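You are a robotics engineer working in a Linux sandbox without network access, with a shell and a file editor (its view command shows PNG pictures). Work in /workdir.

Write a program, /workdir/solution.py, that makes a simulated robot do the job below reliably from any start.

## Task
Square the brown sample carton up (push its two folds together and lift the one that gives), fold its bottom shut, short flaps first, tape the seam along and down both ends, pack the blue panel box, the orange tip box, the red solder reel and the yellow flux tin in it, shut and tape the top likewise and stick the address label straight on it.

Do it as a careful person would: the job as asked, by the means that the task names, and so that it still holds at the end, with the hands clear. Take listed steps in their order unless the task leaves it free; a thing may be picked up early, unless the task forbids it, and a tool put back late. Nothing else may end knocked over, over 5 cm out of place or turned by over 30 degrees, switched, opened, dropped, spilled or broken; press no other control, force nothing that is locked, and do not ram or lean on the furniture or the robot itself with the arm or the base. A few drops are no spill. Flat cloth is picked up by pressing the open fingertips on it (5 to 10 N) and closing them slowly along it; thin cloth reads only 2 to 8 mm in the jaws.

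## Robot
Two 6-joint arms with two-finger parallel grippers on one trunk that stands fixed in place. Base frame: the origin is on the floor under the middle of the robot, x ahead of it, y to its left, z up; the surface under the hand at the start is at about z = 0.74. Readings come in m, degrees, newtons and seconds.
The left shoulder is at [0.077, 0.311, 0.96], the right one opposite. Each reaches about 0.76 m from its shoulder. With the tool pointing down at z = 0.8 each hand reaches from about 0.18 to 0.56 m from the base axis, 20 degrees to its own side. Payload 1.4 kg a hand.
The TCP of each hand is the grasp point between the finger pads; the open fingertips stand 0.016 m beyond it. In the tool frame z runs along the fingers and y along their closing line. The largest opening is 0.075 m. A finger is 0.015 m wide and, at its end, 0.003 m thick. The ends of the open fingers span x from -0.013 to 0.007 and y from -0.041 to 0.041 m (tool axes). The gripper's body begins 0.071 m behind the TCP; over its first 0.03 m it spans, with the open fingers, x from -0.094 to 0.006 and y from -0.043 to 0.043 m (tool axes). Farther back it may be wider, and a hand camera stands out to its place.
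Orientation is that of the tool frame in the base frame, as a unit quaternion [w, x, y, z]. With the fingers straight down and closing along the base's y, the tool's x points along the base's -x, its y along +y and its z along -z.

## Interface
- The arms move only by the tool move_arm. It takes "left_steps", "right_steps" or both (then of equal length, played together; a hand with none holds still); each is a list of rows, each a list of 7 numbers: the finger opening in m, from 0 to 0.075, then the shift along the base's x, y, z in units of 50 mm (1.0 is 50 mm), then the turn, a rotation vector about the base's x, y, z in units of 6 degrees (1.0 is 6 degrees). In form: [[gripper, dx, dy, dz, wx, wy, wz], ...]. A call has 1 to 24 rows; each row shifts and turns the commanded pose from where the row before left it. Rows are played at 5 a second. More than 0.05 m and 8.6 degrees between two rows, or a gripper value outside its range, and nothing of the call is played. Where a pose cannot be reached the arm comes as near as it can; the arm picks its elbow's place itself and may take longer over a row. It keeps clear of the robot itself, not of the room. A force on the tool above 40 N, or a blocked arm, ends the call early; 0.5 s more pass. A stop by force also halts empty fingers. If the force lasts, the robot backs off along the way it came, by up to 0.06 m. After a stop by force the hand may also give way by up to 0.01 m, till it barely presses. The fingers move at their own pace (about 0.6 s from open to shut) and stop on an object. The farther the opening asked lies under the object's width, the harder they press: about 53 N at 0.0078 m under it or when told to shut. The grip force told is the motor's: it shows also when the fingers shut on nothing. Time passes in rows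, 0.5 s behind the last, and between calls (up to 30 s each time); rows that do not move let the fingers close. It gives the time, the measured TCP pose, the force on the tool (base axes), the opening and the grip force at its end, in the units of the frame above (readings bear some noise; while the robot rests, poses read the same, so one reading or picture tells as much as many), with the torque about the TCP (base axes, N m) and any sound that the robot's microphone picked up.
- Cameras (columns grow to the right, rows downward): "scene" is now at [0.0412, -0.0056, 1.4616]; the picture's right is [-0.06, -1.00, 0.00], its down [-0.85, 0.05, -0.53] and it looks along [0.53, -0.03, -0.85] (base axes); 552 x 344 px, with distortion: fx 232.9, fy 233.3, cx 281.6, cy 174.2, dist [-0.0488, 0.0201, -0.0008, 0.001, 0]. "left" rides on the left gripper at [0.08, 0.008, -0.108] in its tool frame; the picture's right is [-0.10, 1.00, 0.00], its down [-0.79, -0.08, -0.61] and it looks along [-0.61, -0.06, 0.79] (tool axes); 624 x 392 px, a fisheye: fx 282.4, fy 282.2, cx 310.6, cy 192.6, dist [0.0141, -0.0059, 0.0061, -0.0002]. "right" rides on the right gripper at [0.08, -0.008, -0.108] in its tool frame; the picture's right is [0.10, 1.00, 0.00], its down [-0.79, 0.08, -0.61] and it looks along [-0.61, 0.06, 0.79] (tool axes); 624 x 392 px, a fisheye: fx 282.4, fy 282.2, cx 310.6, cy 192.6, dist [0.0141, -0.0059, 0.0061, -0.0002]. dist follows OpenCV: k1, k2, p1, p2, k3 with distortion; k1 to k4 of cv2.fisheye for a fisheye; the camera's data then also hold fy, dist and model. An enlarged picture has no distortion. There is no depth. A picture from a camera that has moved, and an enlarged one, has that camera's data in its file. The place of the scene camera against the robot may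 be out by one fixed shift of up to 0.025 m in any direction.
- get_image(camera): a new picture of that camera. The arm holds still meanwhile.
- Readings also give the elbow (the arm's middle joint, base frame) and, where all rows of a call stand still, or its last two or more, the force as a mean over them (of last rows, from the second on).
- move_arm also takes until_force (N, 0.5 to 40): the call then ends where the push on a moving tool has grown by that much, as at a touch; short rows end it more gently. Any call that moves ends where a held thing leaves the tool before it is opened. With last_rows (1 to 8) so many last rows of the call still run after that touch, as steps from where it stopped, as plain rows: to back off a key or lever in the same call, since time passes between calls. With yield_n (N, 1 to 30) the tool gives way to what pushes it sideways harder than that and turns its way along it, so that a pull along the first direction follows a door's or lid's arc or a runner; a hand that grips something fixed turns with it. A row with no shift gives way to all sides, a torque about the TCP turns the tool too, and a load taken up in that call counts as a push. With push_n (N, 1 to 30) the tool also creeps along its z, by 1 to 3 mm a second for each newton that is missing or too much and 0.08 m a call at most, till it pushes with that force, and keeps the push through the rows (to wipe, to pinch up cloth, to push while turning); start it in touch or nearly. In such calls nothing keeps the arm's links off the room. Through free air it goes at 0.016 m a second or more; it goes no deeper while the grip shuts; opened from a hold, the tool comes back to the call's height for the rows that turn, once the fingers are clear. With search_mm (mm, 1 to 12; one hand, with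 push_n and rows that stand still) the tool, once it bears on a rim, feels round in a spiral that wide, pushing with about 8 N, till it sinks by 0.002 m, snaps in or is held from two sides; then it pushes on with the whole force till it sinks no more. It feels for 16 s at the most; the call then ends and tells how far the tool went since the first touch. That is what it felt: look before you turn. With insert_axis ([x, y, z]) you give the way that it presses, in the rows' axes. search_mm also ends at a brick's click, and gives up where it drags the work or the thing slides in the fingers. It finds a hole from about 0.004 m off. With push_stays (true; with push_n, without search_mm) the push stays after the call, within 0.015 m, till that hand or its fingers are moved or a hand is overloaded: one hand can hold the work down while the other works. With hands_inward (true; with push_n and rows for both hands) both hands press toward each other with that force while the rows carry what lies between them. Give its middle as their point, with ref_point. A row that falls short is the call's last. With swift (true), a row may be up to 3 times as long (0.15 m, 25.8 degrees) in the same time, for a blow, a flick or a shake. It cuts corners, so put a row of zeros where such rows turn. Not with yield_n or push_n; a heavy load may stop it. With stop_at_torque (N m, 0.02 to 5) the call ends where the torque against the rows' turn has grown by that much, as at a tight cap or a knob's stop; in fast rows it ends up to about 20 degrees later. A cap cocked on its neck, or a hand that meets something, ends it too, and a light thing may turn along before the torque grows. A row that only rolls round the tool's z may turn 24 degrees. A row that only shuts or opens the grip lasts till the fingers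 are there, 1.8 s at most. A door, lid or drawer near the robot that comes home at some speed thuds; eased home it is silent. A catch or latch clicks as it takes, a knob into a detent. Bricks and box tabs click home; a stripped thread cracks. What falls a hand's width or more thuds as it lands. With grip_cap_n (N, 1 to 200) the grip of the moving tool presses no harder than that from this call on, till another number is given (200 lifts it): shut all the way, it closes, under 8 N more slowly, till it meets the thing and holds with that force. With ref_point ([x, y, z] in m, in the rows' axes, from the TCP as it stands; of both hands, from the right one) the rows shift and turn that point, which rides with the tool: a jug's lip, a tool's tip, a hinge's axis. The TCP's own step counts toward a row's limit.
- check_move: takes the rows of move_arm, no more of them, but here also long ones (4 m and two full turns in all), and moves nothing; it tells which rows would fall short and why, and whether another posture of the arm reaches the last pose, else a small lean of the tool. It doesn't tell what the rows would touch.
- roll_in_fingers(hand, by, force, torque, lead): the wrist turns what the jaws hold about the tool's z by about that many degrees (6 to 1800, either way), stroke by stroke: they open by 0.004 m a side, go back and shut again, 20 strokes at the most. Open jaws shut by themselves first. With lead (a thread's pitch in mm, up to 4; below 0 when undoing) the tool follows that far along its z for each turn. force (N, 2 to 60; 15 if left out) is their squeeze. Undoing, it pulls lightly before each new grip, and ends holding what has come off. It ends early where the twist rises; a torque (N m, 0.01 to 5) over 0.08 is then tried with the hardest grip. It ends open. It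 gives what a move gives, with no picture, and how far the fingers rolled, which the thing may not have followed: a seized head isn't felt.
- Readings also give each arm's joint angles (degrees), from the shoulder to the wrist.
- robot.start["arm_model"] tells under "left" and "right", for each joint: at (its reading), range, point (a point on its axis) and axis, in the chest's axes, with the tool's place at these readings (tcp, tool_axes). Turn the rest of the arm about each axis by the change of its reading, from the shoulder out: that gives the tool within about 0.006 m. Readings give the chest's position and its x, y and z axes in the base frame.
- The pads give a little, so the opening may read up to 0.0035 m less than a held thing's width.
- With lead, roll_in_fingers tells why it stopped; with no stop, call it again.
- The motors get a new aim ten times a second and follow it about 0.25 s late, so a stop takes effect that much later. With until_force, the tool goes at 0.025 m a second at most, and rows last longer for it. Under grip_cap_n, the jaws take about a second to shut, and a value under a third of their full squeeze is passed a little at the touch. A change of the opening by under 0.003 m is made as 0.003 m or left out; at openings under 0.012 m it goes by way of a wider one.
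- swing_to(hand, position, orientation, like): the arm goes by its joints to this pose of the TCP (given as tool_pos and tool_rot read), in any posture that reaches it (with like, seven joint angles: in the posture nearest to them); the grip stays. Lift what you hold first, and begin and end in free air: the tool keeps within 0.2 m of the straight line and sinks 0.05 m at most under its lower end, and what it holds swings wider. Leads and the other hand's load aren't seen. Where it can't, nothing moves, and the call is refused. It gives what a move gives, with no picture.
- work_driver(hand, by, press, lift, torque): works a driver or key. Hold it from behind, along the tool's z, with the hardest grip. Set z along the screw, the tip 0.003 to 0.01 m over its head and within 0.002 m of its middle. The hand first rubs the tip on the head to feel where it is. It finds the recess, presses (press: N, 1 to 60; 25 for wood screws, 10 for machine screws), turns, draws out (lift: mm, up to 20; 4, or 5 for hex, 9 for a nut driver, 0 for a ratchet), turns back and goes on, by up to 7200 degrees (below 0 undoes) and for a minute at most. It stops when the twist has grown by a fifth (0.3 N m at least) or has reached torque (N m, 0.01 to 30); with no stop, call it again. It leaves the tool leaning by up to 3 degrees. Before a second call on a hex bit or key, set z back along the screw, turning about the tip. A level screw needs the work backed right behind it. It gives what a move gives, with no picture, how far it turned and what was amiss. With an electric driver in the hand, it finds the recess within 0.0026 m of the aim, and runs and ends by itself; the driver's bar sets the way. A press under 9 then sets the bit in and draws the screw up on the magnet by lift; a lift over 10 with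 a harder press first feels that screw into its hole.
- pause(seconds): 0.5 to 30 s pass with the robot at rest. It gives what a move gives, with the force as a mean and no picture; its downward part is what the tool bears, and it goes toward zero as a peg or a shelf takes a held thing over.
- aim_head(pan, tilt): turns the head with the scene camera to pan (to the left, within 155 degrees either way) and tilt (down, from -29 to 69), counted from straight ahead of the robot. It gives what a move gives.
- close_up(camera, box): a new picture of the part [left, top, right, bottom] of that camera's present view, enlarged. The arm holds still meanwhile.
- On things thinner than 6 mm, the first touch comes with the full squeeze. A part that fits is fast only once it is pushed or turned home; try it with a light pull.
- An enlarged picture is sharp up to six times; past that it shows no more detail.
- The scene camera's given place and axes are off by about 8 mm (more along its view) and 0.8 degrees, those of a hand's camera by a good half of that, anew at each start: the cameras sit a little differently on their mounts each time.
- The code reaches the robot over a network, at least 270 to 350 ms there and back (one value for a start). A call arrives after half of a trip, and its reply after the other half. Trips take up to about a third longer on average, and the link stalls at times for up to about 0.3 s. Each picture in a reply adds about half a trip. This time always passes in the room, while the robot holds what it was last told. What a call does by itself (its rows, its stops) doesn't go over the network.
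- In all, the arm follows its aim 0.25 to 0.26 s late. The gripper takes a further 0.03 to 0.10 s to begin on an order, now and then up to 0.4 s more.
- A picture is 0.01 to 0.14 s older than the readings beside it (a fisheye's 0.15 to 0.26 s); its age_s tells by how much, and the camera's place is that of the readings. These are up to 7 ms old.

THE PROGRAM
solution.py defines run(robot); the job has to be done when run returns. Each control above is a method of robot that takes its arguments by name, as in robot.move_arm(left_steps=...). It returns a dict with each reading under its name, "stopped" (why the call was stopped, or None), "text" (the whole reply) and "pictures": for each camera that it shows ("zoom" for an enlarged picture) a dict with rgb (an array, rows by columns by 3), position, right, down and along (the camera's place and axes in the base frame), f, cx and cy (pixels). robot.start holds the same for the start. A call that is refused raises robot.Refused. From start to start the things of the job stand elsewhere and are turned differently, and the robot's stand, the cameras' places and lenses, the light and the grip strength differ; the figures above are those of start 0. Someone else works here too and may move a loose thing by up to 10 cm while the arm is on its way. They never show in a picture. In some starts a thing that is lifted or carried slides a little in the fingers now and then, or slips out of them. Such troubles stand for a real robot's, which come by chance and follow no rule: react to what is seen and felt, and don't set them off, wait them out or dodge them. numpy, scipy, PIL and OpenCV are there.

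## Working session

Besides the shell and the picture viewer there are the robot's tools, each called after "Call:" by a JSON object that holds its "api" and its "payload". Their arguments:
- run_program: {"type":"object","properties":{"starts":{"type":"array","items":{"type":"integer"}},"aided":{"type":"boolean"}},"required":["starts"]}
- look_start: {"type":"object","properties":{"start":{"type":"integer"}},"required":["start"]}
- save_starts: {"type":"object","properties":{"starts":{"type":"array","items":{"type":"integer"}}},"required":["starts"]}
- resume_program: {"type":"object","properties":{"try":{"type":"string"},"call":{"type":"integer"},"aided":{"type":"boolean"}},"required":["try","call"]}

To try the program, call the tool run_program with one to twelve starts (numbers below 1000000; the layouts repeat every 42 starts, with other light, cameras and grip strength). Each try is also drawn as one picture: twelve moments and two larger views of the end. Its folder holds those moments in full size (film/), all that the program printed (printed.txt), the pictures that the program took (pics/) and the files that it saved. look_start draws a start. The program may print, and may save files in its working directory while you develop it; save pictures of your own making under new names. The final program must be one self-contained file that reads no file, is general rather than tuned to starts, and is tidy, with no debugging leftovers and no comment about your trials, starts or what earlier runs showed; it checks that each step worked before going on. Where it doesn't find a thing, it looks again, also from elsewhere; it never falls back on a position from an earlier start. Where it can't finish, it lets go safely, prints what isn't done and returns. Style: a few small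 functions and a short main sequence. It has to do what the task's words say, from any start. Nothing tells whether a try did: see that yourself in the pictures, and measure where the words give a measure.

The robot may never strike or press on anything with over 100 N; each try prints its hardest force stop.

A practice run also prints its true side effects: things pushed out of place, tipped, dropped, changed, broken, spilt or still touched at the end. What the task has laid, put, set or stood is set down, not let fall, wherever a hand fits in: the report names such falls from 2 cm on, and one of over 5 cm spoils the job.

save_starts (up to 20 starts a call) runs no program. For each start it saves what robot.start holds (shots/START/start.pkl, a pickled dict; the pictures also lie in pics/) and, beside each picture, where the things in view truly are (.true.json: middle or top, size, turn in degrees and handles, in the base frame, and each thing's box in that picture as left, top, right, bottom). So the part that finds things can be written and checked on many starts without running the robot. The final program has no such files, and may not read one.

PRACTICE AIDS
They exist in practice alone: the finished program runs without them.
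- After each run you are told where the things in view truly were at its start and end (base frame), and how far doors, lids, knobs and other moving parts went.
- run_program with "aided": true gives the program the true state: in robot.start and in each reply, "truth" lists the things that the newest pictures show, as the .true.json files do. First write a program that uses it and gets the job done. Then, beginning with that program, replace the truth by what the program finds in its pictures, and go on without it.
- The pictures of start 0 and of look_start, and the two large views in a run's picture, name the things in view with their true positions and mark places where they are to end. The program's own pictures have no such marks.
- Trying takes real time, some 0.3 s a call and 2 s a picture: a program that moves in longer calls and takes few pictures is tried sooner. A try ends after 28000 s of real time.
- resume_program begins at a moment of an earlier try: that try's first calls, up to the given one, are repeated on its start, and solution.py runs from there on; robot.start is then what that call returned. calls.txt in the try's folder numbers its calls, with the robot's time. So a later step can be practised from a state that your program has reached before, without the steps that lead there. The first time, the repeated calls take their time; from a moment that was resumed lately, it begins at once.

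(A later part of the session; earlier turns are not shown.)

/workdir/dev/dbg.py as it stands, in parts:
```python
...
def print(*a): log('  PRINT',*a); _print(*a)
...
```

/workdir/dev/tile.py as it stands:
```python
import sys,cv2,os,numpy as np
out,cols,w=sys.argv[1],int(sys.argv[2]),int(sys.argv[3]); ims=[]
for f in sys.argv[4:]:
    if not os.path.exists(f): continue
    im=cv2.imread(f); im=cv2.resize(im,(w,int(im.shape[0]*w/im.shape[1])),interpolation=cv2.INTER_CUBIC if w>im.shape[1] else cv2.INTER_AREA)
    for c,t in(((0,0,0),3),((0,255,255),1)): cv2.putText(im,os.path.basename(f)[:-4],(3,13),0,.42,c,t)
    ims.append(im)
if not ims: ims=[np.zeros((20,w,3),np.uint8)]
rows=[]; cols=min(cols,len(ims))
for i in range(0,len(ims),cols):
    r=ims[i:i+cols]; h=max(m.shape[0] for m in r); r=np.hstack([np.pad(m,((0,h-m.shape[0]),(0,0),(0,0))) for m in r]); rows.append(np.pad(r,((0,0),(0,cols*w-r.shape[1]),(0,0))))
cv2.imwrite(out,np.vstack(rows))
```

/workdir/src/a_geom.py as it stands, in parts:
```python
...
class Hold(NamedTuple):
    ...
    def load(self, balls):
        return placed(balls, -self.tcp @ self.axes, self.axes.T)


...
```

```bash
cd /workdir; cat src/a_geom.py src/d_things.py
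```

```text
"""Squares up, tapes, packs and labels the sample carton with two arms.

Lengths are in metres and angles in degrees, in the robot's base frame.
"""
from contextlib import suppress
from itertools import product
from typing import NamedTuple

import cv2
import numpy as np
from scipy.optimize import least_squares


# ---------------------------------------------------------------- geometry

X, Y, Z = np.eye(3)
NONE = np.zeros(3)
SIDE = {'left': 1, 'right': -1}
OTHER = {'left': 'right', 'right': 'left'}
TABLE = .74


class Trouble(Exception):
    """A step could not be done."""


def vec(*values):
    return np.array(values, float)


def norm(v):
    return float(np.linalg.norm(v))


def unit(v):
    return v / norm(v)


def sin(angle):
    return np.sin(np.radians(angle))


def cos(angle):
    return np.cos(np.radians(angle))


def wrap(angle, period=360):
    return (angle + period / 2) % period - period / 2


def heading(angle):
    return vec(cos(angle), sin(angle), 0)


def angle_of(x, y):
    return np.degrees(np.arctan2(y, x))


def rot(axis, angle):
    return cv2.Rodrigues(unit(axis) * np.radians(angle))[0]


def rotvec(matrix):
    return cv2.Rodrigues(np.ascontiguousarray(matrix))[0].ravel()


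def from_quaternion(q):
    return cv2.Rodrigues(2 * np.arctan2(norm(q[1:]), q[0]) * unit(vec(*q[1:]) + 1e-12))[0]


def to_quaternion(matrix):
    turn = rotvec(matrix) + 1e-12
    return [float(np.cos(norm(turn) / 2)), *map(float, unit(turn) * np.sin(norm(turn) / 2))]


def frame(z, x):
    """Axes with this z, and an x as near to the given one as can be."""
    z = unit(z)
    x = unit(x - z * (x @ z))
    return np.column_stack([x, np.cross(z, x), z])


def leaning(x, tilt=0, toward=None, lean=0):
    """A tool that points down, its camera on side x; the tip is tilted away from x, and leant toward a side."""
    axes = rot(np.cross(Z, x), tilt) @ frame(-Z, x)
    return axes if toward is None else rot(np.cross(toward, Z), lean) @ axes


class Box(NamedTuple):
    middle: np.ndarray
    half: np.ndarray
    axes: np.ndarray = np.eye(3)

    def corners(self):
        signs = np.array([[i, j, k] for i in (-1, 1) for j in (-1, 1) for k in (-1, 1)])
        return self.middle + (signs * self.half) @ self.axes.T

    def gap(self, balls):
        """Distance from the box of each ball (x, y, z, radius); below 0 where they overlap."""
        out = np.abs((balls[..., :3] - self.middle) @ self.axes) - self.half
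        return np.linalg.norm(np.maximum(out, 0), axis=-1) + np.minimum(out.max(-1), 0) - balls[..., 3]


def beads(a, b, radius, count):
    return np.c_[np.linspace(a, b, count), np.broadcast_to(radius, count)]


def placed(balls, origin, axes):
    centres = np.einsum('...ij,nj->...ni', axes, balls[:, :3]) + origin[..., None, :]
    return np.concatenate([centres, np.broadcast_to(balls[:, 3:], (*centres.shape[:-1], 1))], -1)


# ---------------------------------------------------------------- the arms' build

LOW = vec(-148, -88, 16, -88, 2, -118)
HIGH = vec(173, 118, 175, 88, 178, 118)
STIFFNESS = vec(80, 80, 80, 10, 10, 10)         # N m per radian
FRICTION = vec(1, 1, 1, .15, .15, .15)          # N m
TIP = vec(0, 0, .016)                           # the fingertips, in the tool's frame
TRUNK = [Box(vec(0, 0, .8), vec(.155, .43, .105)), Box(vec(0, 0, 1.25), vec(.05, .05, .35))]


class Aim(NamedTuple):
    """Where a point that rides with the tool is to be, the force that it is to press with, and the drag to expect."""
    point: np.ndarray
    axes: np.ndarray
    grip: float = 0.
    at: np.ndarray = TIP
    push: np.ndarray = NONE
    drag: np.ndarray = NONE

    @property
    def tcp(self):
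        return self.point - self.axes @ self.at

    def moved(self, shift):
        return self._replace(point=self.point + shift)

    def pressing(self, push, drag=NONE):
        return self._replace(push=push, drag=drag)

    def opened(self, grip):
        return self._replace(grip=grip)


class Hold(NamedTuple):
    """The TCP and the tool's axes in the frame of a gripped thing."""
    tcp: np.ndarray
    axes: np.ndarray

    def aim(self, point, axes, at, grip=0.):
        """Puts the thing's own point `at` on the point, with the thing turned to these axes."""
        return Aim(point, axes @ self.axes, grip, (at - self.tcp) @ self.axes)

    def load(self, balls):
        return placed(balls, -self.tcp @ self.axes, self.axes.T)


def touching(point, axes, toward):
    """Shut fingertips with that corner on the point which is foremost in this direction."""
    return Aim(point, axes, 0., TIP + vec(.007, .003, 0) * np.clip(3 * toward @ axes, -1, 1))


def outward(hand, point):
    """The level direction from the hand's shoulder to the point."""
    return unit((point - vec(.06, .3 * SIDE[hand], 0)) * vec(1, 1, 0))


def spin(axis, angles):
    """Rotations about the axis with this index, for an array of angles."""
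    i, j = (axis + 1) % 3, (axis + 2) % 3
    out = np.zeros((*np.shape(angles), 3, 3))
    out[..., axis, axis] = 1
    out[..., i, i] = out[..., j, j] = cos(angles)
    out[..., j, i] = sin(angles)
    out[..., i, j] = -out[..., j, i]
    return out


def forward(hand, q):
    """TCP, tool axes, and the points that outline the links, at joint angles q."""
    s = SIDE[hand]
    axes = spin(2, -s * q[..., 0])
    shoulder = vec(.06, .3 * s, .96) + .02 * axes[..., 0]
    axes = axes @ spin(1, q[..., 1])
    elbow = shoulder + .264 * axes[..., 2]
    fore = axes @ spin(1, q[..., 2] - 90)
    pitch = elbow + fore @ vec(.245, 0, .06)
    axes = fore @ spin(1, q[..., 3])
    wrist = pitch + .074 * axes[..., 0]
    outline = shoulder, elbow, elbow + .05 * fore[..., 2], pitch, wrist, wrist + .04 * axes[..., 2]
    axes = axes @ spin(2, s * (q[..., 4] - 90)) @ spin(0, -s * q[..., 5])
    return wrist + axes @ vec(.1663, 0, -.044), axes @ np.array([Z, Y, -X]), outline


def inverse(hand, tcp, axes):
    """Joint angles for poses, whether in their range or not; the arm is stretched where it is too far."""
    s = SIDE[hand]
    wrist = tcp - axes @ vec(.044, 0, .1663) - vec(.06, .3 * s, .96)
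    yaw = angle_of(wrist[..., 0], wrist[..., 1])
    axes = spin(2, -yaw) @ axes
    side = np.degrees(np.arcsin(np.clip(axes[..., 1, 2], -1, 1)))
    pitch = wrap(angle_of(axes[..., 0, 2], -axes[..., 2, 2]) - 90) + 90
    rest = spin(2, -side) @ spin(1, -pitch) @ axes
    roll = angle_of(rest[..., 1, 1], rest[..., 2, 1])
    out, up = np.hypot(wrist[..., 0], wrist[..., 1]) - .02 - .074 * cos(pitch), wrist[..., 2] + .074 * sin(pitch)
    reach = np.hypot(out, up)
    bend = np.arccos(np.clip((.264 ** 2 + reach ** 2 - .245 ** 2 - .06 ** 2) / (.528 * reach), -1, 1))
    upper = angle_of(up, out) - np.degrees(bend)
    lower = angle_of(out - .264 * sin(upper), .264 * cos(upper) - up) + angle_of(.245, .06)
    return np.stack([-s * yaw, upper, wrap(lower - upper) + 90, wrap(pitch - lower), 90 + s * side, -s * roll], -1)


def joints(hand, aim):
    return inverse(hand, aim.tcp, aim.axes)


def jacobian(hand, q, at):
    tcp, axes, _ = forward(hand, q + np.vstack([np.zeros(6), .01 * np.eye(6)]))
    points = tcp + axes @ at
    turns = (axes[1:] @ axes[0].T)[:, (2, 0, 1), (1, 2, 0)]
    return np.c_[points[1:] - points[0], turns].T / np.radians(.01)


def hand_balls(width):
    """The gripper and its camera as balls, in the tool's frame."""
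    parts = [beads((-.044, 0, -.11), (-.044, 0, -.166), .04, 3), beads((0, 0, -.135), (.07, 0, -.128), .01, 4),
             vec(.091, 0, -.122, .02)]
    thick = np.linspace(.003, .013, 7)
    for s in (1, -1):
        y = s * width / 2
        parts += [beads((.004, y + s * .002, .013), (-.005, y + s * .013, -.06), thick, 7),
                  beads((-.005, y + s * .002, .013), (-.08, y + s * .013, -.06), thick, 7),
                  beads((-.012, s * .025, -.088), (-.076, s * .025, -.088), .02, 4)]
    return np.vstack(parts)


def arm_balls(hand, q, tool_balls):
    """An arm with the balls that ride on its tool, at joint angles q."""
    tcp, axes, (shoulder, elbow, crook, pitch, wrist, motor) = forward(hand, q)
    centres = np.concatenate([np.linspace(shoulder, elbow, 6, axis=-2)[..., 2:, :],
                              np.linspace(crook, pitch, 7, axis=-2), np.stack([wrist, motor], -2)], -2)
    links = np.concatenate([centres, np.full((*centres.shape[:-1], 1), .046)], -1)
    return np.concatenate([links, placed(tool_balls, tcp, axes)], -2)


def comfort(hand, aims, obstacles, load=None):
    """For each aim, 1 where the arm has ample room there and in its joints, and about 0 where it has none."""
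    q = inverse(hand, np.array([aim.tcp for aim in aims]), np.array([aim.axes for aim in aims]))
    tool = hand_balls(aims[0].grip)
    need = np.minimum(.2 * (TIP[2] - tool[:, 2]), .022)
    if load is not None:
        tool, need = np.vstack([tool, load]), np.r_[need, np.full(len(load), .012)]
    balls = arm_balls(hand, q, tool)
    need = np.r_[np.full(balls.shape[1] - len(need), .03), need]
    room = np.min([(box.gap(balls) + .004) / (need + .004) for box in obstacles + TRUNK], (0, 2))
    return np.minimum(np.minimum(room, 1), np.minimum(q - LOW, HIGH - q).min(-1) / 14)


def easiest(hand, way, obstacles, *ranges, load=None):
    """The style for which way(hand, *style), a list of aims, is most comfortable, and its score.

    A style has one value from each range, whose first values are preferred.
    """
    styles = list(product(*ranges))
    aims = [aim for style in styles for aim in way(hand, *style)]
    scores = comfort(hand, aims, obstacles, load).reshape(len(styles), -1).min(1)
    scores -= .03 * np.sum(list(product(*(range(len(values)) for values in ranges))), 1)
    return styles[scores.argmax()], scores.max()


def either(way, obstacles, *ranges, hands=SIDE, load=None):
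    """The easiest way of any one hand as stages ({hand: aim}), and its score."""
    best = {hand: easiest(hand, way, obstacles, *ranges, load=load) for hand in hands}
    hand = max(best, key=lambda hand: best[hand][1])
    return [{hand: aim} for aim in way(hand, *best[hand][0])], best[hand][1]


def together(way, obstacles, *ranges):
    """The easiest ways of both hands as stages ({hand: aim}), the worse score, and their styles."""
    styles, scores = zip(*(easiest(hand, way, obstacles, *ranges) for hand in SIDE))
    ways = [way(hand, *style) for hand, style in zip(SIDE, styles)]
    return [dict(zip(SIDE, aims)) for aims in zip(*ways)], min(scores), dict(zip(SIDE, styles))


# ---------------------------------------------------------------- the things

LENGTH, WIDTH, HEIGHT, FLAP = .227, .157, .1, .075      # the carton's outside
BOTTOM_UP, UPRIGHT = .171, .1                           # the height of its upper creases
CARTON, GUN, FEEDER = 'carton', 'tape gun', 'label feeder'


class Spot(NamedTuple):
    """Where a thing stands on the table, how it is turned, and how far the carton's creases are bent."""
    x: float
    y: float
    yaw: float
    bend: float = 0.

    @property
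    def axes(self):
        return spin(2, self.yaw)

    def at(self, x=0., y=0., z=0.):
        return vec(self.x, self.y, TABLE) + self.axes @ vec(x, y, z)

    def shifted(self, x=0., y=0., turn=0.):
        return Spot(*self.at(x, y)[:2], self.yaw + turn, self.bend)

    def toward(self, other, part):
        return Spot(*(vec(*self) + part * (vec(*other) - self)))

    def apart(self, other):
        """How far a point a hand's width from the middle is from its place in the other spot."""
        return norm(self.at() - other.at()) + .1 * abs(np.radians(self.yaw - other.yaw))

    def box(self, x, y, z):
        """The box over these three ranges of the thing's own axes."""
        low, high = np.transpose([x, y, z])
        return Box(self.at(*(low + high) / 2), (high - low) / 2, self.axes)

    def block(self, length, width, height):
        return self.box((-length / 2, length / 2), (-width / 2, width / 2), (0, height))

    def drum(self, radius, heights, x=0., y=0.):
        rim = spin(2, np.arange(0, 360, 20))[..., 0] * radius
        return np.vstack([self.at(x, y, z) + rim for z in heights])


class Item(NamedTuple):
    colour: str
    size: tuple
    period: int             # the turn after which it looks the same; 0 if it is round
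    bends = ()              # bends to try, from the least to the most, if it has creases

    def boxes(self, spot):
        return [spot.block(*self.size)]

    def looks(self, spot):
        solid = spot.block(*self.size).corners() if self.period else spot.drum(self.size[0] / 2, (0, self.size[2]))
        return [(self.colour, [solid])]


class Gun:
    """Lies on its side; x runs from the handle to the roller."""
    colour, size, period, bends = 'red', (.3, .125, .055), 360, ()

    def boxes(self, spot):
        return [spot.box((-.154, -.02), (-.03, -.004), (0, .045)), spot.box((-.018, .092), (-.035, .05), (0, .058)),
                spot.box((-.005, .08), (-.048, .063), (0, .058)), spot.box((.08, .154), (-.063, -.02), (0, .055))]

    def looks(self, spot):
        band = np.array([spot.at(x, y, z) for x, y in ((.13, -.0555), (.086, .032)) for z in (.005, .053)])
        return [('red', [spot.box((-.1535, -.03), (-.028, -.006), (.014, .044)).corners(),
                         spot.drum(.034, (.055,), .037, .0075)]),
                ('dark', [spot.drum(.0125, (.054,), .141, -.05)]),
                ('tape orange', [spot.drum(.055, (.005, .053), .037, .0075), spot.drum(.0125, (.005, .053), .141, -.05), band])]


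class Feeder(NamedTuple):
    """The label hangs over its edge toward -y."""
    loaded: bool = True
    colour, size, period, bends = 'dark', (.12, .118, .075), 360, ()

    def boxes(self, spot):
        return [spot.block(*self.size), spot.box((-.031, .031), (-.083, 0), (.07, .076))]

    def looks(self, spot):
        return [('white', [spot.box((-.031, .031), (-.083, .017), (.074, .075)).corners()])] * self.loaded + [
            ('dark', [spot.box((-.059, .059), (-.05, .059), (0, .075)).corners()])]


class Flat:
    """The carton as it comes; the fold that gives is toward +x, and the bottom flaps are toward -y."""
    colour, size, period, bends = 'card', (.372, .246, .008), 180, ()

    def boxes(self, spot):
        return [spot.block(*self.size)]

    def looks(self, spot):
        return [('card', [spot.block(*self.size).corners()])]


class Tube:
    """The opened carton on its side; bend is the angle of its short walls to the table."""
    colour, size, period, bends = 'card', (.33, .246, .157), 180, (2, 45, 90, 120)

    def boxes(self, spot):
        shift, height = .152 * cos(spot.bend), .152 * sin(spot.bend) + .005
        return [spot.box((part * shift - .114 + min(0, shift / 3), part * shift + .114 + max(0, shift / 3)),
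                         (-.123, .123), (part * height, (part + 1 / 3) * height)) for part in (0, 1 / 3, 2 / 3)]

    def looks(self, spot):
        floor = spot.block(LENGTH, .246, .004 + .004 * cos(spot.bend)).corners()
        return [('card', [np.vstack([floor, floor + spot.axes @ vec(cos(spot.bend), 0, sin(spot.bend)) * .153])])]


class Sleeve:
    """The opened carton on its end, with no flap folded; bend is the angle between its walls."""
    colour, size, period, bends, rim = 'card', (.3, .2, .246), 180, (25, 60, 90, 125), BOTTOM_UP

    def boxes(self, spot):
        short, long = spot.shifted(turn=spot.bend), spot
        return [Box(spot.at(z=.123) + s * apart * across.axes[:, 0], vec(half, .002, .123), wall.axes)
                for wall, half, across, apart in ((short, WIDTH / 2, long, .112), (long, LENGTH / 2, short, .0765))
                for s in (1, -1)]

    def looks(self, spot):
        return [(self.colour, [box.corners() for box in self.boxes(spot)])]


class Standing(NamedTuple):
    """The squared carton, x along its seam; bend is how far the pair of flaps being worked on is folded in."""
    rim: float              # the height of the upper creases
    pair: str
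    colour, size, period, bends = 'card tape', (.3, .2, .24), 180, (-60, 0, 50, 95)

    def boxes(self, spot):
        short, long = (spot.bend, 0) if self.pair == 'short' else (90, spot.bend)
        flaps = []
        for turn, half, across, angle in ((0, .112, .072, short), (180, .112, .072, short),
                                          (90, .0765, .11, long), (270, .0765, .11, long)):
            axes = spin(2, spot.yaw + turn) @ spin(1, -angle)
            flaps.append(Box(spot.shifted(turn=turn).at(half, 0, self.rim) + axes[:, 2] * FLAP / 2,
                             vec(.002, across, FLAP / 2), axes))
        return [spot.block(LENGTH, WIDTH, self.rim), *flaps]

    def looks(self, spot):
        return [(self.colour, [box.corners() for box in self.boxes(spot)])]


ITEMS = {'blue panel box': Item('blue sheen', (.08, .046, .038), 180),
         'orange tip box': Item('orange tape', (.1, .032, .024), 180),
         'red solder reel': Item('red pink', (.052, .052, .032), 0),
         'yellow flux tin': Item('yellow', (.048, .048, .03), 0)}
```

```bash
cd /workdir; cat src/g_carry.py src/h_flaps.py
```

```text
# ---------------------------------------------------------------- moving the squared carton

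LYING = Item('card tape', (LENGTH, .175, WIDTH), 180)   # on its side, with the bottom shut


def work_spot(bench, yaw):
    """A place that suits both arms, and where the carton has room to turn."""
    def score(spot):
        return min(bench.room(spot.at(z=.02)[None], CARTON), .19) - .25 * norm(spot.at() - vec(.39, -.02, TABLE))
    return max((Spot(x, y, yaw) for x in np.arange(max(.3, bench.near + .105), .52, .01)
                for y in np.arange(-.12, .12, .01)), key=score)


def pinched(bench, path, half, force):
    """Stages that carry the carton between two fingertips.

    path lists their middle, the way from left to right, and how far the hands are swung about it.
    """
    def way(hand, lean, tilt, roll):
        def aim(middle, azimuth, swing=0., off=0.):
            inward, away = SIDE[hand] * heading(azimuth), heading(azimuth + 90)
            axes = rot(np.cross(away, Z), tilt + swing) @ leaning(heading(180 + SIDE[hand] * roll), 0, inward, lean)
            return touching(middle - (half + off) * inward, axes, inward).pressing(force * inward * (off == 0))
        return [aim(*path[0], off=.04).moved(.03 * Z), aim(*path[0], off=.012), *(aim(*place) for place in path),
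                aim(*path[-1], off=.012), aim(*path[-1], off=.04).moved(.03 * Z)]
    return together(way, bench.obstacles(CARTON), (30, 24), (0, 15, -15, 30, -30, 45, -45), (50, 42, 65))


def carry(bench, plan):
    arms = bench.arms
    near, *path, off, above = bench.approach(CARTON, lambda spot: plan(spot)[0])
    arms.follow(near)
    if arms.stroke(*path):
        arms.follow(path[-1], limit=5, tries=4)         # the soft arms trail behind a heavy carton
        arms.lead = {hand: np.zeros(6) for hand in SIDE}
        arms.stroke(off, above)


def tip_over(bench):
    """Lifts the carton by its end walls, swings its taped bottom away by a quarter turn, and sets it down."""
    def plan(spot):
        start, end = spot.at(0, -.045, .113), goal.at(0, .025, .123)
        path = [(start + part * (end - start) + rise * (TABLE + .182 - start[2]) * Z,
                 spot.yaw + part * (goal.yaw - spot.yaw), swing)
                for part, rise, swing in ((0, 0, 30), (0, .5, 18), (.2, 1, 0), (.6, 1, -15), (1, .9, -30), (1, .4, -30), (1, 0, -30))]
        return pinched(bench, path, LENGTH / 2, 11)

    standing, goal = bench.kinds[CARTON], work_spot(bench, -90)
    for _ in range(3):
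        bring(bench, -90, .03)
        carry(bench, plan)
        bench.kinds[CARTON], bench.spots[CARTON] = LYING, goal
        spot = bench.find(CARTON)
        if bench.detail.share([spot.box((-.1, .1), (.01, .075), (WIDTH, WIDTH)).corners()], 'card tape') < .95:
            return                                      # the printed wall is uppermost
        bench.kinds[CARTON], bench.spots[CARTON] = standing, spot._replace(bend=90)
    raise Trouble('the carton does not tip over')


def stand_up(bench, kind=Sleeve(), bend=90):
    """Scoops up the near upper flap, carries the carton by it, and tips it over its far lower edge at the work spot."""
    def plan(spot):
        def way(hand, first, skew, last, offset):
            def aim(pitch, slope, width=0., part=0., lift=0.):
                bent = (slope - pitch) * (width == 0) + 4 * part * (width > 0)
                body = spot.toward(goal, part).axes @ spin(0, -pitch)
                foot = (1 - part) * spot.at(0, (kind.rim + FLAP) / 2, lift) + part * goal.at(0, -WIDTH / 2, lift)
                axes = body @ spin(0, pitch - slope) @ spin(2, -SIDE[hand] * skew) @ frame(Y, -SIDE[hand] * X)
                edge = foot + body @ vec(-SIDE[hand] * offset, -kind.rim - FLAP * cos(bent), .155 + FLAP * sin(bent))
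                return Aim(edge, axes, width, vec(0, -SIDE[hand] * width / 2 * (1 - part), -.022))

            start = aim(0, first, .062).opened(.075)
            scoop = [aim(part * first, first, width) for part, width in ((.2, .06), (.5, .04), (.75, .022), (.85, 0))]
            carried = [aim(slope - 4, slope, 0, part, .014) for part, slope in np.linspace((0, first), (1, last), 6)]
            return [start.moved(-.07 * start.axes[:, 2]), start, *scoop, aim(first - 19, first), *carried,
                    aim(last - 6, last, 0, 1), aim(last, last, .014, 1), aim(90, last, .035, 1)]
        return either(way, bench.obstacles(CARTON), (20, 30, 40, 50), (20, 30, 10), (84, 78, 72), (0, .04))[0]

    arms, goal = bench.arms, work_spot(bench, -90)
    for _ in range(4):
        bench.park()
        stages = bench.approach(CARTON, plan)
        hand, = stages[0]
        arms.follow(stages[0])
        arms.glide(*stages[1:5], step=.008)
        arms.wait(.5)
        if arms.width(hand) > .001 and arms.glide(*stages[5:], step=.01):
            bench.kinds[CARTON], bench.spots[CARTON] = kind, goal._replace(bend=bend)
        arms.let_go(hand, .04)
        bench.find(CARTON)
        if bench.kinds[CARTON] is kind:
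            return
    raise Trouble('the carton cannot be stood up')


def turn_over(bench):
    tip_over(bench)
    stand_up(bench, Standing(UPRIGHT, 'short'), 0)


def true_up(bench):
    """Open jaws astride the two sharper corners press them together, under the camera, till the walls are square."""
    def plan(spot):
        def way(hand, flip, lean):
            wall = -SIDE[hand] * spot.axes[:, 0], -SIDE[hand] * sense * heading(spot.yaw + spot.bend)
            corner, out = spot.at(z=.22) + (LENGTH * wall[0] + WIDTH * wall[1]) / 2, unit(wall[0] + wall[1])
            aim = Aim(corner, leaning(flip * out, 0, outward(hand, corner), lean), .04)
            return [aim.moved(.012 * out + .06 * Z), aim.moved(.012 * out), aim.moved(-.035 * out)]
        return together(way, bench.obstacles(CARTON), (1, -1), (30, 20, 40))[0]

    arms = bench.arms
    for _ in range(4):
        if abs(bench.spots[CARTON].bend - 90) < 2.6:
            return
        sense = np.sign(90 - bench.spots[CARTON].bend)
        stage, _ = bench.approach(CARTON, plan)
        arms.follow(stage)
        inward, step, spot = unit(stage['right'].point - stage['left'].point), .012, bench.spots[CARTON]
        for _ in range(25):
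            stage = {hand: aim.moved(SIDE[hand] * step * inward) for hand, aim in stage.items()}
            spot = arms.glide(stage, step=.005) and bench.match(CARTON, bench.close_on(CARTON, spot), [spot])
            if not spot or sense * (90 - spot.bend) < 1:
                break
            step = np.clip(.0007 * abs(90 - spot.bend), .0015, .006)
        arms.glide(*({hand: aim.moved(-SIDE[hand] * .02 * inward + rise * Z) for hand, aim in stage.items()} for rise in (0, .07)))
        bench.find(CARTON)
    raise Trouble('the carton does not stay square')


def bring(bench, yaw, within=.018):
    """Slides and turns the standing carton to the work spot, at this yaw."""
    force = 6 if isinstance(bench.kinds[CARTON], Sleeve) else 9
    for _ in range(7):
        goal = work_spot(bench, yaw)
        if bench.spots[CARTON].apart(goal) < within:
            return

        def stroke(spot):
            sense = np.sign(goal.yaw - spot.yaw)
            azimuth = wrap(spot.yaw + 88 + 8 * sense, 90) - 88 - 8 * sense
            turn = np.clip(goal.yaw - spot.yaw, -138 - azimuth, -36 - azimuth)
            return azimuth, goal._replace(yaw=spot.yaw + turn, bend=spot.bend)

        def plan(spot):
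            azimuth, end = stroke(spot)
            places = [spot.toward(end, part) for part in np.linspace(0, 1, 7)]
            path = [(place.at(z=bench.kinds[CARTON].rim - .025 + .004 * (place is not places[0])),
                     azimuth + place.yaw - spot.yaw) for place in places]
            return pinched(bench, path, LENGTH / 2 if abs(sin(azimuth - spot.yaw)) < .5 else WIDTH / 2, force)

        carry(bench, plan)
        bench.spots[CARTON] = stroke(bench.spots[CARTON])[1]
        bench.find(CARTON)
    raise Trouble('the carton does not come to its place')


# ---------------------------------------------------------------- folding the flaps

def facing(spot, hand):
    """The spot, turned by right angles till its x points to this hand's side."""
    return spot._replace(yaw=90 * SIDE[hand] + wrap(spot.yaw, 90))


def fold(bench, yaw, plan):
    """Folds two opposite flaps at once, so that the carton stays put, and holds them till their creases have set."""
    arms = bench.arms
    for _ in range(3):
        if isinstance(bench.kinds[CARTON], Sleeve):     # pushed at its ends, it folds flat unless it is square
            bring(bench, yaw, .05)
            true_up(bench)
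        else:
            bring(bench, yaw, .018 if bench.spots[CARTON].bend > -15 else .08)
        *stages, last = bench.approach(CARTON, plan)
        done = arms.follow(*stages, within=.006, tries=4, limit=16, most=.03) and arms.follow(last, limit=11, most=.012)
        arms.wait(20 if done else .5)
        arms.withdraw(*SIDE, back=.11)
        if done:
            return
        bench.find(CARTON)
    raise Trouble('the flaps do not fold')


def splay(bench):
    """Bends the short flaps outward, to make room for the grippers."""
    def plan(spot):
        def way(hand, turn, tilt):
            def aim(angle, off=0.):
                flap = side.axes @ spin(1, angle)
                point = side.at(.112, 0, UPRIGHT) + flap @ vec(-.002 - off, 0, .055)
                return touching(point, leaning(heading(side.yaw + SIDE[hand] * turn), tilt), flap[:, 0])
            side = facing(spot, hand)
            return [aim(0, .025).moved(.05 * Z), aim(0, .025), *map(aim, range(0, 81, 10))]
        return together(way, bench.obstacles(CARTON), (0, 12, 24), (20, 28))[0]

    fold(bench, -90, plan)
    bench.spots[CARTON] = bench.spots[CARTON]._replace(bend=-45)
    bench.find(CARTON)


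def fold_short(bench):
    """Folds the short flaps far in, so that they spring back to about level."""
    def plan(spot):
        def way(hand, turn):
            def aim(angle, off=0.):
                flap, radius = side.axes @ spin(1, -angle), np.interp(angle, (15, 75, 110), (.054, .05, .058))
                point = flap @ vec(.002 + off, 0, radius) if angle > 0 else FLAP * flap[:, 2] + side.axes @ vec(.002 + off, 0, -.021)
                axes = leaning(heading(side.yaw + SIDE[hand] * turn), min(42, 168 - angle))
                return touching(side.at(.112, 0, bench.kinds[CARTON].rim) + point, axes, -flap[:, 0])
            side, first = facing(spot, hand), -60 * (spot.bend < -15)
            return [aim(first, .025).moved(.05 * Z), aim(first, .025), *map(aim, range(first, last + 1, 10))]
        return together(way, bench.obstacles(CARTON) + bench.kinds[CARTON].boxes(spot)[-2:], (0, 12, 24))[0]

    last = 150 if bench.kinds[CARTON].rim == BOTTOM_UP else 140     # at the top they meet the packed items
    fold(bench, -90, plan)
    bench.kinds[CARTON] = Standing(bench.kinds[CARTON].rim, 'long')
    bench.spots[CARTON] = bench.spots[CARTON]._replace(bend=0)
    bench.find(CARTON)


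def fold_long(bench):
    """Each hand's upper finger folds a long flap; the lower one meets the wall, so that neither flap gets far ahead."""
    def plan(spot):
        def way(hand, tilt):
            def aim(gap, up, lean=54):
                axes = rot(out, -SIDE[hand] * tilt) @ leaning(SIDE[hand] * side.axes[:, 1], 0, -out, lean)
                return Aim(side.at(WIDTH / 2 + gap - .066 * cos(lean), 0, bench.kinds[CARTON].rim + up), axes, .066,
                           TIP + vec(-.003, .033 * np.sign(axes[2, 1]), 0))
            side = facing(spot, hand)
            out = side.axes[:, 0]
            return [aim(.07, .1), aim(.064, .053), *(aim(*place) for place in np.linspace((.039, .055), (.011, .049), 5)),
                    *(aim(.004, *place) for place in np.linspace((.044, 54), (.003, 42), 6))]
        return together(way, bench.obstacles(CARTON), (0, 15, -15, 30))[0]

    fold(bench, 0, plan)
    bench.spots[CARTON] = bench.spots[CARTON]._replace(bend=52)
    bench.find(CARTON)
```

```bash
cd /workdir; nproc; ls runs/110_start3/ runs/110_start3/film | head -60; for s in 3 9; do dev/lg 110_start$s long2 22; done; sed -n 700,714p runs/110_start3/calls.txt | cut -c1-200; sed -n 672,684p runs/110_start9/calls.txt | cut -c1-200
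```

```text
2
runs/110_start3/:
calls.txt
film
film.png
log.txt
ov243.png
ov342.png
ov454.png
ov484.png
ov510.png
ov535.png
ov570.png
ov730.png
pics
pics.pkl
printed.txt
shot101.png
shot118.png
shot148.png
shot199.png
shot382.png
shot426.png
shot53.png
shot593.png
shot628.png
shot686.png
solution.py
state.pkl

runs/110_start3/film:
00_0s.png
01_27s.png
02_79s.png
03_131s.png
04_214s.png
05_353s.png
06_500s.png
07_765s.png
08_897s.png
09_1050s.png
10_1294s.png
11_1497s.png
runs/110_start3
== long2 call 686 t=1390
#689 t=1397 find carton (0.391,-0.015,-7,56) m0.01 err -2,0,0 tilt 90 bbf=90 btf=53 fbf=90 ftf=50 ltf=87 lw=89 rtf=87
#698 t=1414 find carton (0.382,-0.017,-38,55) m0.01 err -3,1,0 tilt 90 bbf=90 btf=53 fbf=90 ftf=50 lbf=89 ltf=87 lw=89 rtf=87
#702 t=1426 find gun (0.317,-0.473,58,0) m0.00 err -3,-2,1
 handle seen 1
 ! 710 move_arm ['stopped in row 8 (right hand): the held thing left the tool']
#713 t=1446 find carton (0.382,-0.018,-38,56) m0.01 err -3,0,0 tilt 90 btf=53 fbf=90 ftf=50 lbf=89 ltf=87 lw=89 rtf=87
#715 t=1450 find carton (0.382,-0.018,-38,56) m0.01 err -3,0,0 tilt 90 bbf=90 btf=53 fbf=90 ftf=50 ltf=87 rbf=89 rtf=87
#726 t=1465 find carton (0.381,-0.016,-38,90) m0.01 err -4,2,0 tilt 90 bbf=90 btf=86 fbf=90 ftf=87 ltf=89 rbf=89 rtf=89
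 roller [-170 -16] -25.75
 ! 739 move_arm ["right hand out of reach: row 1 (row 1: the arm would meet the robot's body; short by 0.01 m and 0.0 degrees)"]
 PRINT Taping: the right arm was stopped
 ! 740 move_arm ["right hand out of reach: row 1 (row 1: the arm would meet the robot's body; short by 0.011 m and 1.0 degrees)"]
 ! 742 move_arm ['right hand out of reach: row 4 (row 4: the arm would meet the other arm; short by 0.01 m and 1.0 degrees)', 'the right forearm leant on something, up to
 ! 743 move_arm ['right hand out of reach: row 1 (row 1: the arm would meet the other arm; short by 0.014 m and 2.0 degrees)']
 ! 744 move_arm ['right hand out of reach: row 1 (row 1: the arm would meet the other arm; short by 0.014 m and 2.0 degrees)']
 if not any(lay_strip(bench) and taped(bench) for _ in range(3)):
 put_gun(bench, TO_TAPE, rest)
 bench.go(above)
 arms.travel(hand, stage[hand], obstacles)
<run_path>.Trouble: the right arm was stopped on its way
real 1494 sim 1497 calls 744
runs/110_start9
== long2 call 657 t=1323
#660 t=1330 find carton (0.400,-0.020,-2,58) m0.01 err 1,1,0 tilt 90 bbf=90 btf=53 fbf=90 ftf=53 ltf=87 lw=89 rtf=87
#669 t=1348 find carton (0.384,-0.018,-43,55) m0.01 err -2,1,0 tilt 90 bbf=90 btf=52 fbf=90 ftf=52 lbf=89 ltf=87 lw=89 rtf=87
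#672 t=1356 find gun (0.268,-0.368,58,0) m0.01 err -2,0,0
 handle seen -10
 ! 681 move_arm ['stopped in row 5 (right hand): the held thing left the tool']
#684 t=1377 find carton (0.364,0.004,-45,57) m0.01 err -1,1,0 tilt 90 btf=52 ftf=52 lbf=89 ltf=87 lw=89
#686 t=1379 find carton (0.364,0.004,-45,58) m0.01 err -1,1,0 tilt 90 btf=52 ftf=52 lbf=89 ltf=87 lw=89 rtf=87
#688 t=1383 find carton (0.364,0.004,-45,55) m0.01 err -1,1,0 tilt 90 bbf=90 btf=52 fbf=90 ftf=52 ltf=87 rbf=89 rtf=87
#698 t=1396 find carton (0.364,0.004,-45,90) m0.00 err -1,2,0 tilt 90 bbf=90 btf=85 fbf=90 ftf=88 ltf=89 rbf=89 rtf=89
 roller [-84 85] -42.75
 ! 709 move_arm ['right hand out of reach: row 2 (row 2: the arm would meet the other arm; short by 0.01 m and 1.0 degrees)']
 PRINT Taping: the right arm was stopped
 ! 710 move_arm ['right hand out of reach: row 1 (row 1: the arm would meet the other arm; short by 0.014 m and 1.0 degrees)']
 ! 711 move_arm ['left hand out of reach: row 1 (row 1: the arm would meet the other arm; short by 0.015 m and 3.0 degrees)']
 ! 712 move_arm ["left hand out of reach: row 7 (row 7: the arm would meet the robot's body; short by 0.012 m and 1.0 degrees)"]
 no match tape gun m1036.00
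 no match tape gun m0.62
 no match tape gun m0.55
^^^^^^^^^^^^^^^^^^^^^^^^^^^^^^^^^^^^^^^^^^^^^^^^^^^^^
 if not any(lay_strip(bench) and taped(bench) for _ in range(3)):
 put_gun(bench, TO_TAPE, rest)
700 1424.1 s move_arm
701 1426.2 s move_arm
702 1426.6 s close_up
703 1428.4 s move_arm
704 1428.8 s get_image
705 1430.0 s move_arm
706 1431.6 s move_arm
707 1433.0 s move_arm
708 1434.3 s pause
709 1437.5 s move_arm
710 1440.4 s move_arm
711 1445.0 s move_arm
712 1446.1 s swing_to
713 1446.4 s close_up
714 1450.5 s move_arm
672 1356.5 s close_up
673 1358.3 s move_arm
674 1358.6 s get_image
675 1360.0 s move_arm
676 1361.6 s move_arm
677 1363.0 s move_arm
678 1364.3 s pause
679 1367.3 s move_arm
680 1373.0 s move_arm
681 1375.3 s move_arm
682 1376.4 s move_arm
683 1377.4 s swing_to
684 1377.7 s close_up
```

```bash
cd /workdir; python3 - <<'E'
import json,glob
for n in range(20):
    f=glob.glob(f'shots/{n}/pics/*scene.true.json')
    if not f: continue
    T=json.load(open(f[0])); T=T if isinstance(T,list) else T.get('things',T)
    print(n,[(t['name'].split()[-1],[round(v,2) for v in t.get('centre',t.get('top',[0,0]))[:2]],round(t.get('yaw',0))) for t in T if 'feeder' in t['name'] or 'gun' in t['name']])
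E
cat src/k_pack.py
```

```text
0 [('feeder', [0.36, 0.29], -103), ('gun', [0.42, -0.31], 10)]
1 [('feeder', [0.48, 0.34], -90), ('gun', [0.52, -0.26], 10)]
2 [('feeder', [0.48, 0.28], -96), ('gun', [0.47, -0.31], 10)]
3 [('feeder', [0.43, 0.34], -90), ('gun', [0.47, -0.26], 10)]
4 [('gun', [0.52, -0.31], 10), ('feeder', [0.48, 0.28], -90)]
5 [('gun', [0.47, -0.26], 10), ('feeder', [0.51, 0.31], -92)]
6 [('gun', [0.37, -0.26], 10), ('feeder', [0.33, 0.34], -122)]
7 [('feeder', [0.38, 0.23], -90), ('gun', [0.42, -0.36], 10)]
8 [('gun', [0.32, -0.26], 10), ('feeder', [0.27, 0.35], -88)]
9 [('gun', [0.42, -0.31], 10), ('feeder', [0.38, 0.28], -90)]
10 [('feeder', [0.43, 0.28], -90), ('gun', [0.47, -0.31], 10)]
11 [('gun', [0.52, -0.31], 10), ('feeder', [0.48, 0.28], -90)]
12 [('gun', [0.37, -0.31], 10), ('feeder', [0.27, 0.25], -80)]
13 [('gun', [0.42, -0.26], 10), ('feeder', [0.43, 0.37], -94)]
14 [('feeder', [0.4, 0.2], -79), ('gun', [0.47, -0.36], 10)]
15 [('feeder', [0.26, 0.36], -92), ('gun', [0.37, -0.26], 10)]
16 [('gun', [0.37, -0.26], 10), ('feeder', [0.31, 0.33], -92)]
17 [('gun', [0.47, -0.26], 10), ('feeder', [0.43, 0.34], -90)]
18 [('feeder', [0.38, 0.24], -98), ('gun', [0.42, -0.36], 10)]
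19 [('feeder', [0.33, 0.33], -98)]


# ---------------------------------------------------------------- packing

GRASP = TIP - vec(.003, 0, .012)                        # where the middle of a held item is
# How far past the carton's middle each item goes, and the tool's tilt there. The tall box keeps clear of the flaps' arcs.
SLOTS = {'blue panel box': (.014, 6), 'red solder reel': (.068, 24), 'yellow flux tin': (.068, 24),
         'orange tip box': (.04, 15)}


def packing_list(bench):
    """Each item with its hand and its row in the carton: 1 is the far one, -1 the near one."""
    from_left = sorted(SLOTS, key=lambda name: -bench.spots[name].y)
    return [(name, hand, row) for hand, names in zip(SIDE, (from_left[:2], from_left[2:]))
            for name, row in zip(sorted(names, key=list(SLOTS).index), (1, -1))]


def grasping(hand, name, spot, obstacles):
    """The easiest stages from above the item to around it, and their score."""
    def way(hand, turn, more, lean):
        x = heading(spot.yaw + turn) if kind.period else spin(2, turn) @ -out
        aim = Aim(spot.at(z=.02 + lean / 4000), leaning(x, SLOTS[name][1] + more, out, lean), min(.075, kind.size[1] + .03), GRASP)
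        return [aim.moved(.06 * (Z - aim.axes[:, 2])), aim.moved(.022 * (Z - aim.axes[:, 2])), aim]

    kind, out = ITEMS[name], outward(hand, spot.at())
    return either(way, obstacles, (0, 180) if kind.period else (0, 25, -25, 50, -50, 80, -80),
                  (0, 10, -10, 20, -20), (0, 8, 400 * kind.size[2]), hands=[hand])


def bring_within_reach(bench, hand, name):
    """Drags the item till the hand can take it."""
    def ease(spot):
        return np.clip(grasping(hand, name, spot, bench.obstacles(name))[1], -.3, .8)

    def worth(shift):
        end = spot._replace(x=spot.x + shift[0], y=spot.y + shift[1])
        room = bench.room(spot.at(z=.01) + np.outer((.4, .7, 1), shift), name) - kind.size[0] / 2
        return ease(end) - shift @ outward(hand, spot.at()) - 2 * norm(shift) - 9 * (room < .005 or not bench.holds(end))

    kind = ITEMS[name]
    for _ in range(3):
        spot = bench.spots[name]
        if ease(spot) > .4:
            return
        shift = max((length * heading(way) for length in (.04, .07, .11) for way in range(0, 360, 30)), key=worth)
        drag(bench, name, vec(0, 0, kind.size[2]) - .005 * unit(shift) @ spot.axes, shift, 6)


def carried(aim, start, end):
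    """The aim, moved along with a thing that goes from one spot to another."""
    turn = end.axes @ start.axes.T
    return aim._replace(point=end.at() + turn @ (aim.point - start.at()), axes=turn @ aim.axes)


def holds_item(bench, hand):
    return bench.arms.width(hand) > .015


def pick(bench, hand, name):
    """Lifts the item. Returns where it lay, and the hand's aims on the way down to it."""
    arms = bench.arms
    for _ in range(5):
        bench.park()
        bench.find(name)
        bring_within_reach(bench, hand, name)
        spot = bench.spots[name]
        above, near, at = (stage[hand] for stage in grasping(hand, name, spot, bench.obstacles(name))[0])
        bench.go({hand: above})
        arms.follow({hand: near}, within=.003)
        seen = bench.match(name, bench.from_hand(hand), [spot])
        if seen and seen.apart(spot) < .045:
            across = unit(at.axes[:, 1] * vec(1, 1, 0))
            between = Spot(*(spot.at() + across * (across @ (seen.at() - spot.at())))[:2], seen.yaw)
            arms.follow(*({hand: carried(aim, spot, between)} for aim in (near, at)), within=.003, limit=6, tries=2)
            arms.grip(hand, 0, grip_cap_n=25)
            arms.wait(1)
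            if holds_item(bench, hand):
                arms.load[hand] = np.r_[GRASP, ITEMS[name].size[0] / 2][None]
                arms.glide({hand: at.moved(.08 * Z).opened(0)})
                del bench.spots[name]
                return spot, [above, near, at]
        arms.let_go(hand, .075)
    raise Trouble('the %s cannot be gripped' % name)


def set_down(bench, hand, aims):
    """Lowers the held item through the aims till it rests, and comes back the same way. False if it was lost."""
    arms = bench.arms
    *way, last = ({hand: aim.opened(0)} for aim in aims)
    bench.go(way[0])
    held = holds_item(bench, hand) and arms.follow(*way, tries=2, limit=7)
    if held:
        arms.glide({hand: last[hand].pressing(-3 * Z)}, step=.005)
    held = held and holds_item(bench, hand)
    width = min(.075, arms.width(hand) + .012)
    arms.let_go(hand, width, .03)
    arms.grip(hand, width, grip_cap_n=200)
    del arms.load[hand]
    arms.glide(*({hand: stage[hand].opened(width)} for stage in way[1::-1]))
    return held


def clear_behind(bench):
    """Moves aside the items that the carton would hide or shield at its work spot."""
    def ease(spot):
        sight = beads(spot.at(), bench.whole.origin, ITEMS[name].size[1] / 2, 40)
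        seen = .5 + min(box.gap(sight).min() for box in carton) / .1
        return min(seen, grasping(hand, name, spot, bench.obstacles(name, CARTON) + carton)[1], .8)

    def worth(goal):
        reach = comfort(hand, [carried(aim, start, goal) for aim in aims], bench.obstacles()).min()
        return min(ease(goal), reach) + 3 * min(bench.room(goal.at(z=.01)[None]), .1) - .5 * norm(goal.at() - start.at())

    for name, hand, _ in packing_list(bench):
        carton = Standing(UPRIGHT, 'short').boxes(work_spot(bench, -90)._replace(bend=-45))
        if abs(bench.spots[name].y) < .2 and ease(bench.spots[name]) < .4:
            start, aims = pick(bench, hand, name)
            goals = [Spot(x, y, start.yaw + angle_of(*outward(hand, vec(x, y, 0))[:2]) - angle_of(*outward(hand, start.at())[:2]))
                     for x in np.arange(.3, .7, .04) for y in SIDE[hand] * np.arange(.14, .52, .04)]
            goal = max(filter(bench.holds, goals), key=worth)
            set_down(bench, hand, [carried(aim, start, goal) for aim in aims])
            bench.spots[name] = goal
            bench.park()
            bench.find(name)


def placing(bench, hand, name, row, spot):
    """The stages from above the carton to its floor."""
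    def way(hand, more_tilt, more_lean):
        def aim(height, early, across):
            axes = leaning(side.axes[:, 0], tilt + early * more_tilt, away, 9 * row * across + early * more_lean)
            return Aim(side.at(-past, 0, height) + .028 * row * across * away, axes, 0., GRASP)
        return [aim(.225, 1, 0), aim(.13, .6, 0), aim(.08, .15, .7), aim(.045, 0, 1), aim(.026, 0, 1)]

    side, (past, tilt) = facing(spot, hand), SLOTS[name]
    away = -SIDE[hand] * side.axes[:, 1]
    return way(hand, *easiest(hand, way, bench.obstacles(CARTON), (0, 12, 24), (10, 18, 26))[0])


def lies_in_carton(bench, hand, name):
    """Whether the camera of the hand above the carton sees the item's colour in it."""
    view = bench.from_hand(hand)
    return view.share([bench.spots[CARTON].block(LENGTH, WIDTH, .04).corners()], ITEMS[name].colour.split()[0]) > .01


def pack(bench):
    splay(bench)
    for name, hand, row in packing_list(bench):
        for _ in range(3):
            spot, _ = pick(bench, hand, name)
            above, *aims = placing(bench, hand, name, row, bench.spots[CARTON])
            bench.go({hand: above})
            done = set_down(bench, hand, placing(bench, hand, name, row, bench.find(CARTON)))
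            if lies_in_carton(bench, hand, name) or done:
                break
            bench.spots[name] = spot
        else:
            raise Trouble('the %s is not in the carton' % name)
    bench.park()
    bench.find(CARTON)
```

```bash
cd /workdir; python3 dev/tile.py view/t.png 2 640 runs/110_start3/film/11*.png runs/110_start9/film/11*.png; cat runs/110_start3/printed.txt | tail -5; python3 - <<'E'
import glob
print(sorted(glob.glob('runs/110_start3/pics/*'))[-6:]); print(sorted(glob.glob('runs/110_start9/pics/*'))[-6:])
E
```

```text
Taping: the right arm was stopped
['runs/110_start3/pics/772_zoom.json', 'runs/110_start3/pics/772_zoom.png', 'runs/110_start3/pics/783_zoom.json', 'runs/110_start3/pics/783_zoom.png', 'runs/110_start3/pics/787_zoom.json', 'runs/110_start3/pics/787_zoom.png']
['runs/110_start9/pics/789_scene.json', 'runs/110_start9/pics/789_scene.png', 'runs/110_start9/pics/790_zoom.json', 'runs/110_start9/pics/790_zoom.png', 'runs/110_start9/pics/793_scene.json', 'runs/110_start9/pics/793_scene.png']
```

View /workdir/view/t.png

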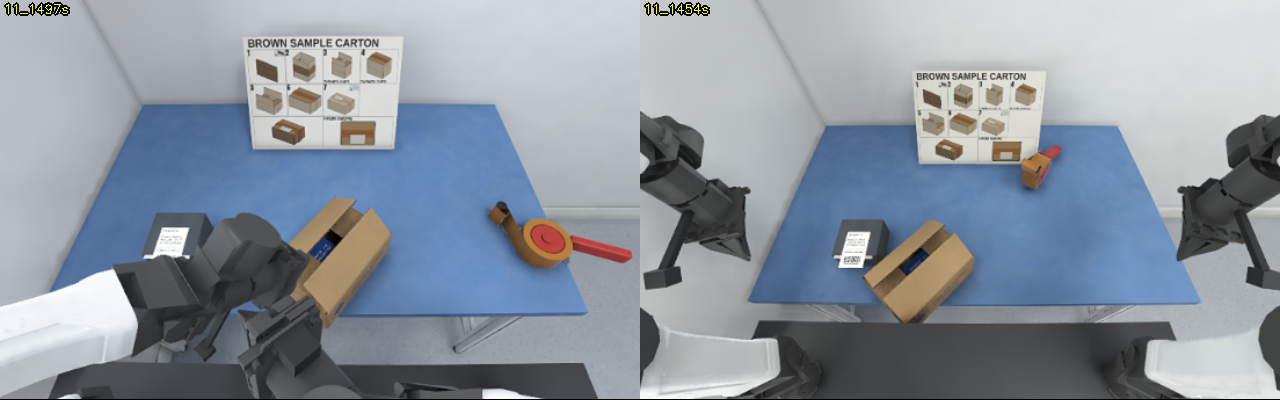

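```bash
cd /workdir; grep -l "left the tool" runs/*/log.txt | while read f; do echo "$f: $(grep -B3 'left the tool' $f | grep -E 'left the tool|find' | cut -c1-70 | tr '\n' '|') after $(awk '/^==/{m=$2} /left the tool/{print m; exit}' $f)"; done | cut -c1-260; ls runs | sed 's/.*start//' | sort -n | uniq -c | awk '{printf "%s:%s ",$2,$1}'
```

```text
runs/020_start0/log.txt:   ! 87 ['stopped in row 6 (right hand): the held thing left the tool; | after 
runs/048_start0/log.txt:   ! 55 move_arm ['stopped in row 2 (right hand): the held thing left t|  ! 75 move_arm ['stopped in row 1 (right hand): the held thing left t| after survey
runs/048_start1/log.txt:   ! 70 move_arm ['stopped in row 1 (right hand): the held thing left t| after survey
runs/048_start8/log.txt:   ! 60 move_arm ['stopped in row 6 (right hand): the held thing left t|  ! 75 move_arm ['stopped in row 1 (right hand): the held thing left t|  ! 105 move_arm ['stopped in row 8 (right hand): the held thing left |  ! 117 move_arm ['sto
runs/074_start8/log.txt: #105 t=235 find carton (0.412,0.056,-85,92) tilt None bbf=0 btf=0 bw=8|#112 t=248 find carton (0.426,0.067,-87,90) tilt None bbf=0 btf=0 bw=8|#117 t=263 find carton (0.427,0.065,-88,90) tilt None bbf=0 btf=0 bw=8|  ! 121 move_arm ['sto
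runs/110_start2/log.txt: #265 t=548 find carton (0.382,-0.037,-36,48) m0.13 err 3,-5,0 tilt 92 |  ! 307 move_arm ['stopped in row 10 (left hand): the held thing left | after long
runs/110_start3/log.txt: #506 t=1036 find tin (0.594,-0.427,-90,0) m0.00 err -2,-1,0|  ! 516 move_arm ['stopped in row 5 (right hand): the held thing left |#698 t=1414 find carton (0.382,-0.017,-38,55) m0.01 err -3,1,0 tilt 90|#702 t=1426 find gun (0.317,-0.47
runs/110_start8/log.txt: #487 t=996 find carton (0.387,-0.023,-91,-42) m0.03 err -1,0,0 tilt 90|#490 t=1005 find box (0.537,0.336,-56,0) m0.16 err -3,4,0|  ! 501 move_arm ['stopped in row 6 (left hand): the held thing left t| after over
runs/110_start9/log.txt: #669 t=1348 find carton (0.384,-0.018,-43,55) m0.01 err -2,1,0 tilt 90|#672 t=1356 find gun (0.268,-0.368,58,0) m0.01 err -2,0,0|  ! 681 move_arm ['stopped in row 5 (right hand): the held thing left | after long2
0:56 1:42 2:5 3:3 4:1 5:1 6:13 7:3 8:21 9:5 12:5 13:4 14:2 15:3 16:1 19:4 61:1 103:1 
```

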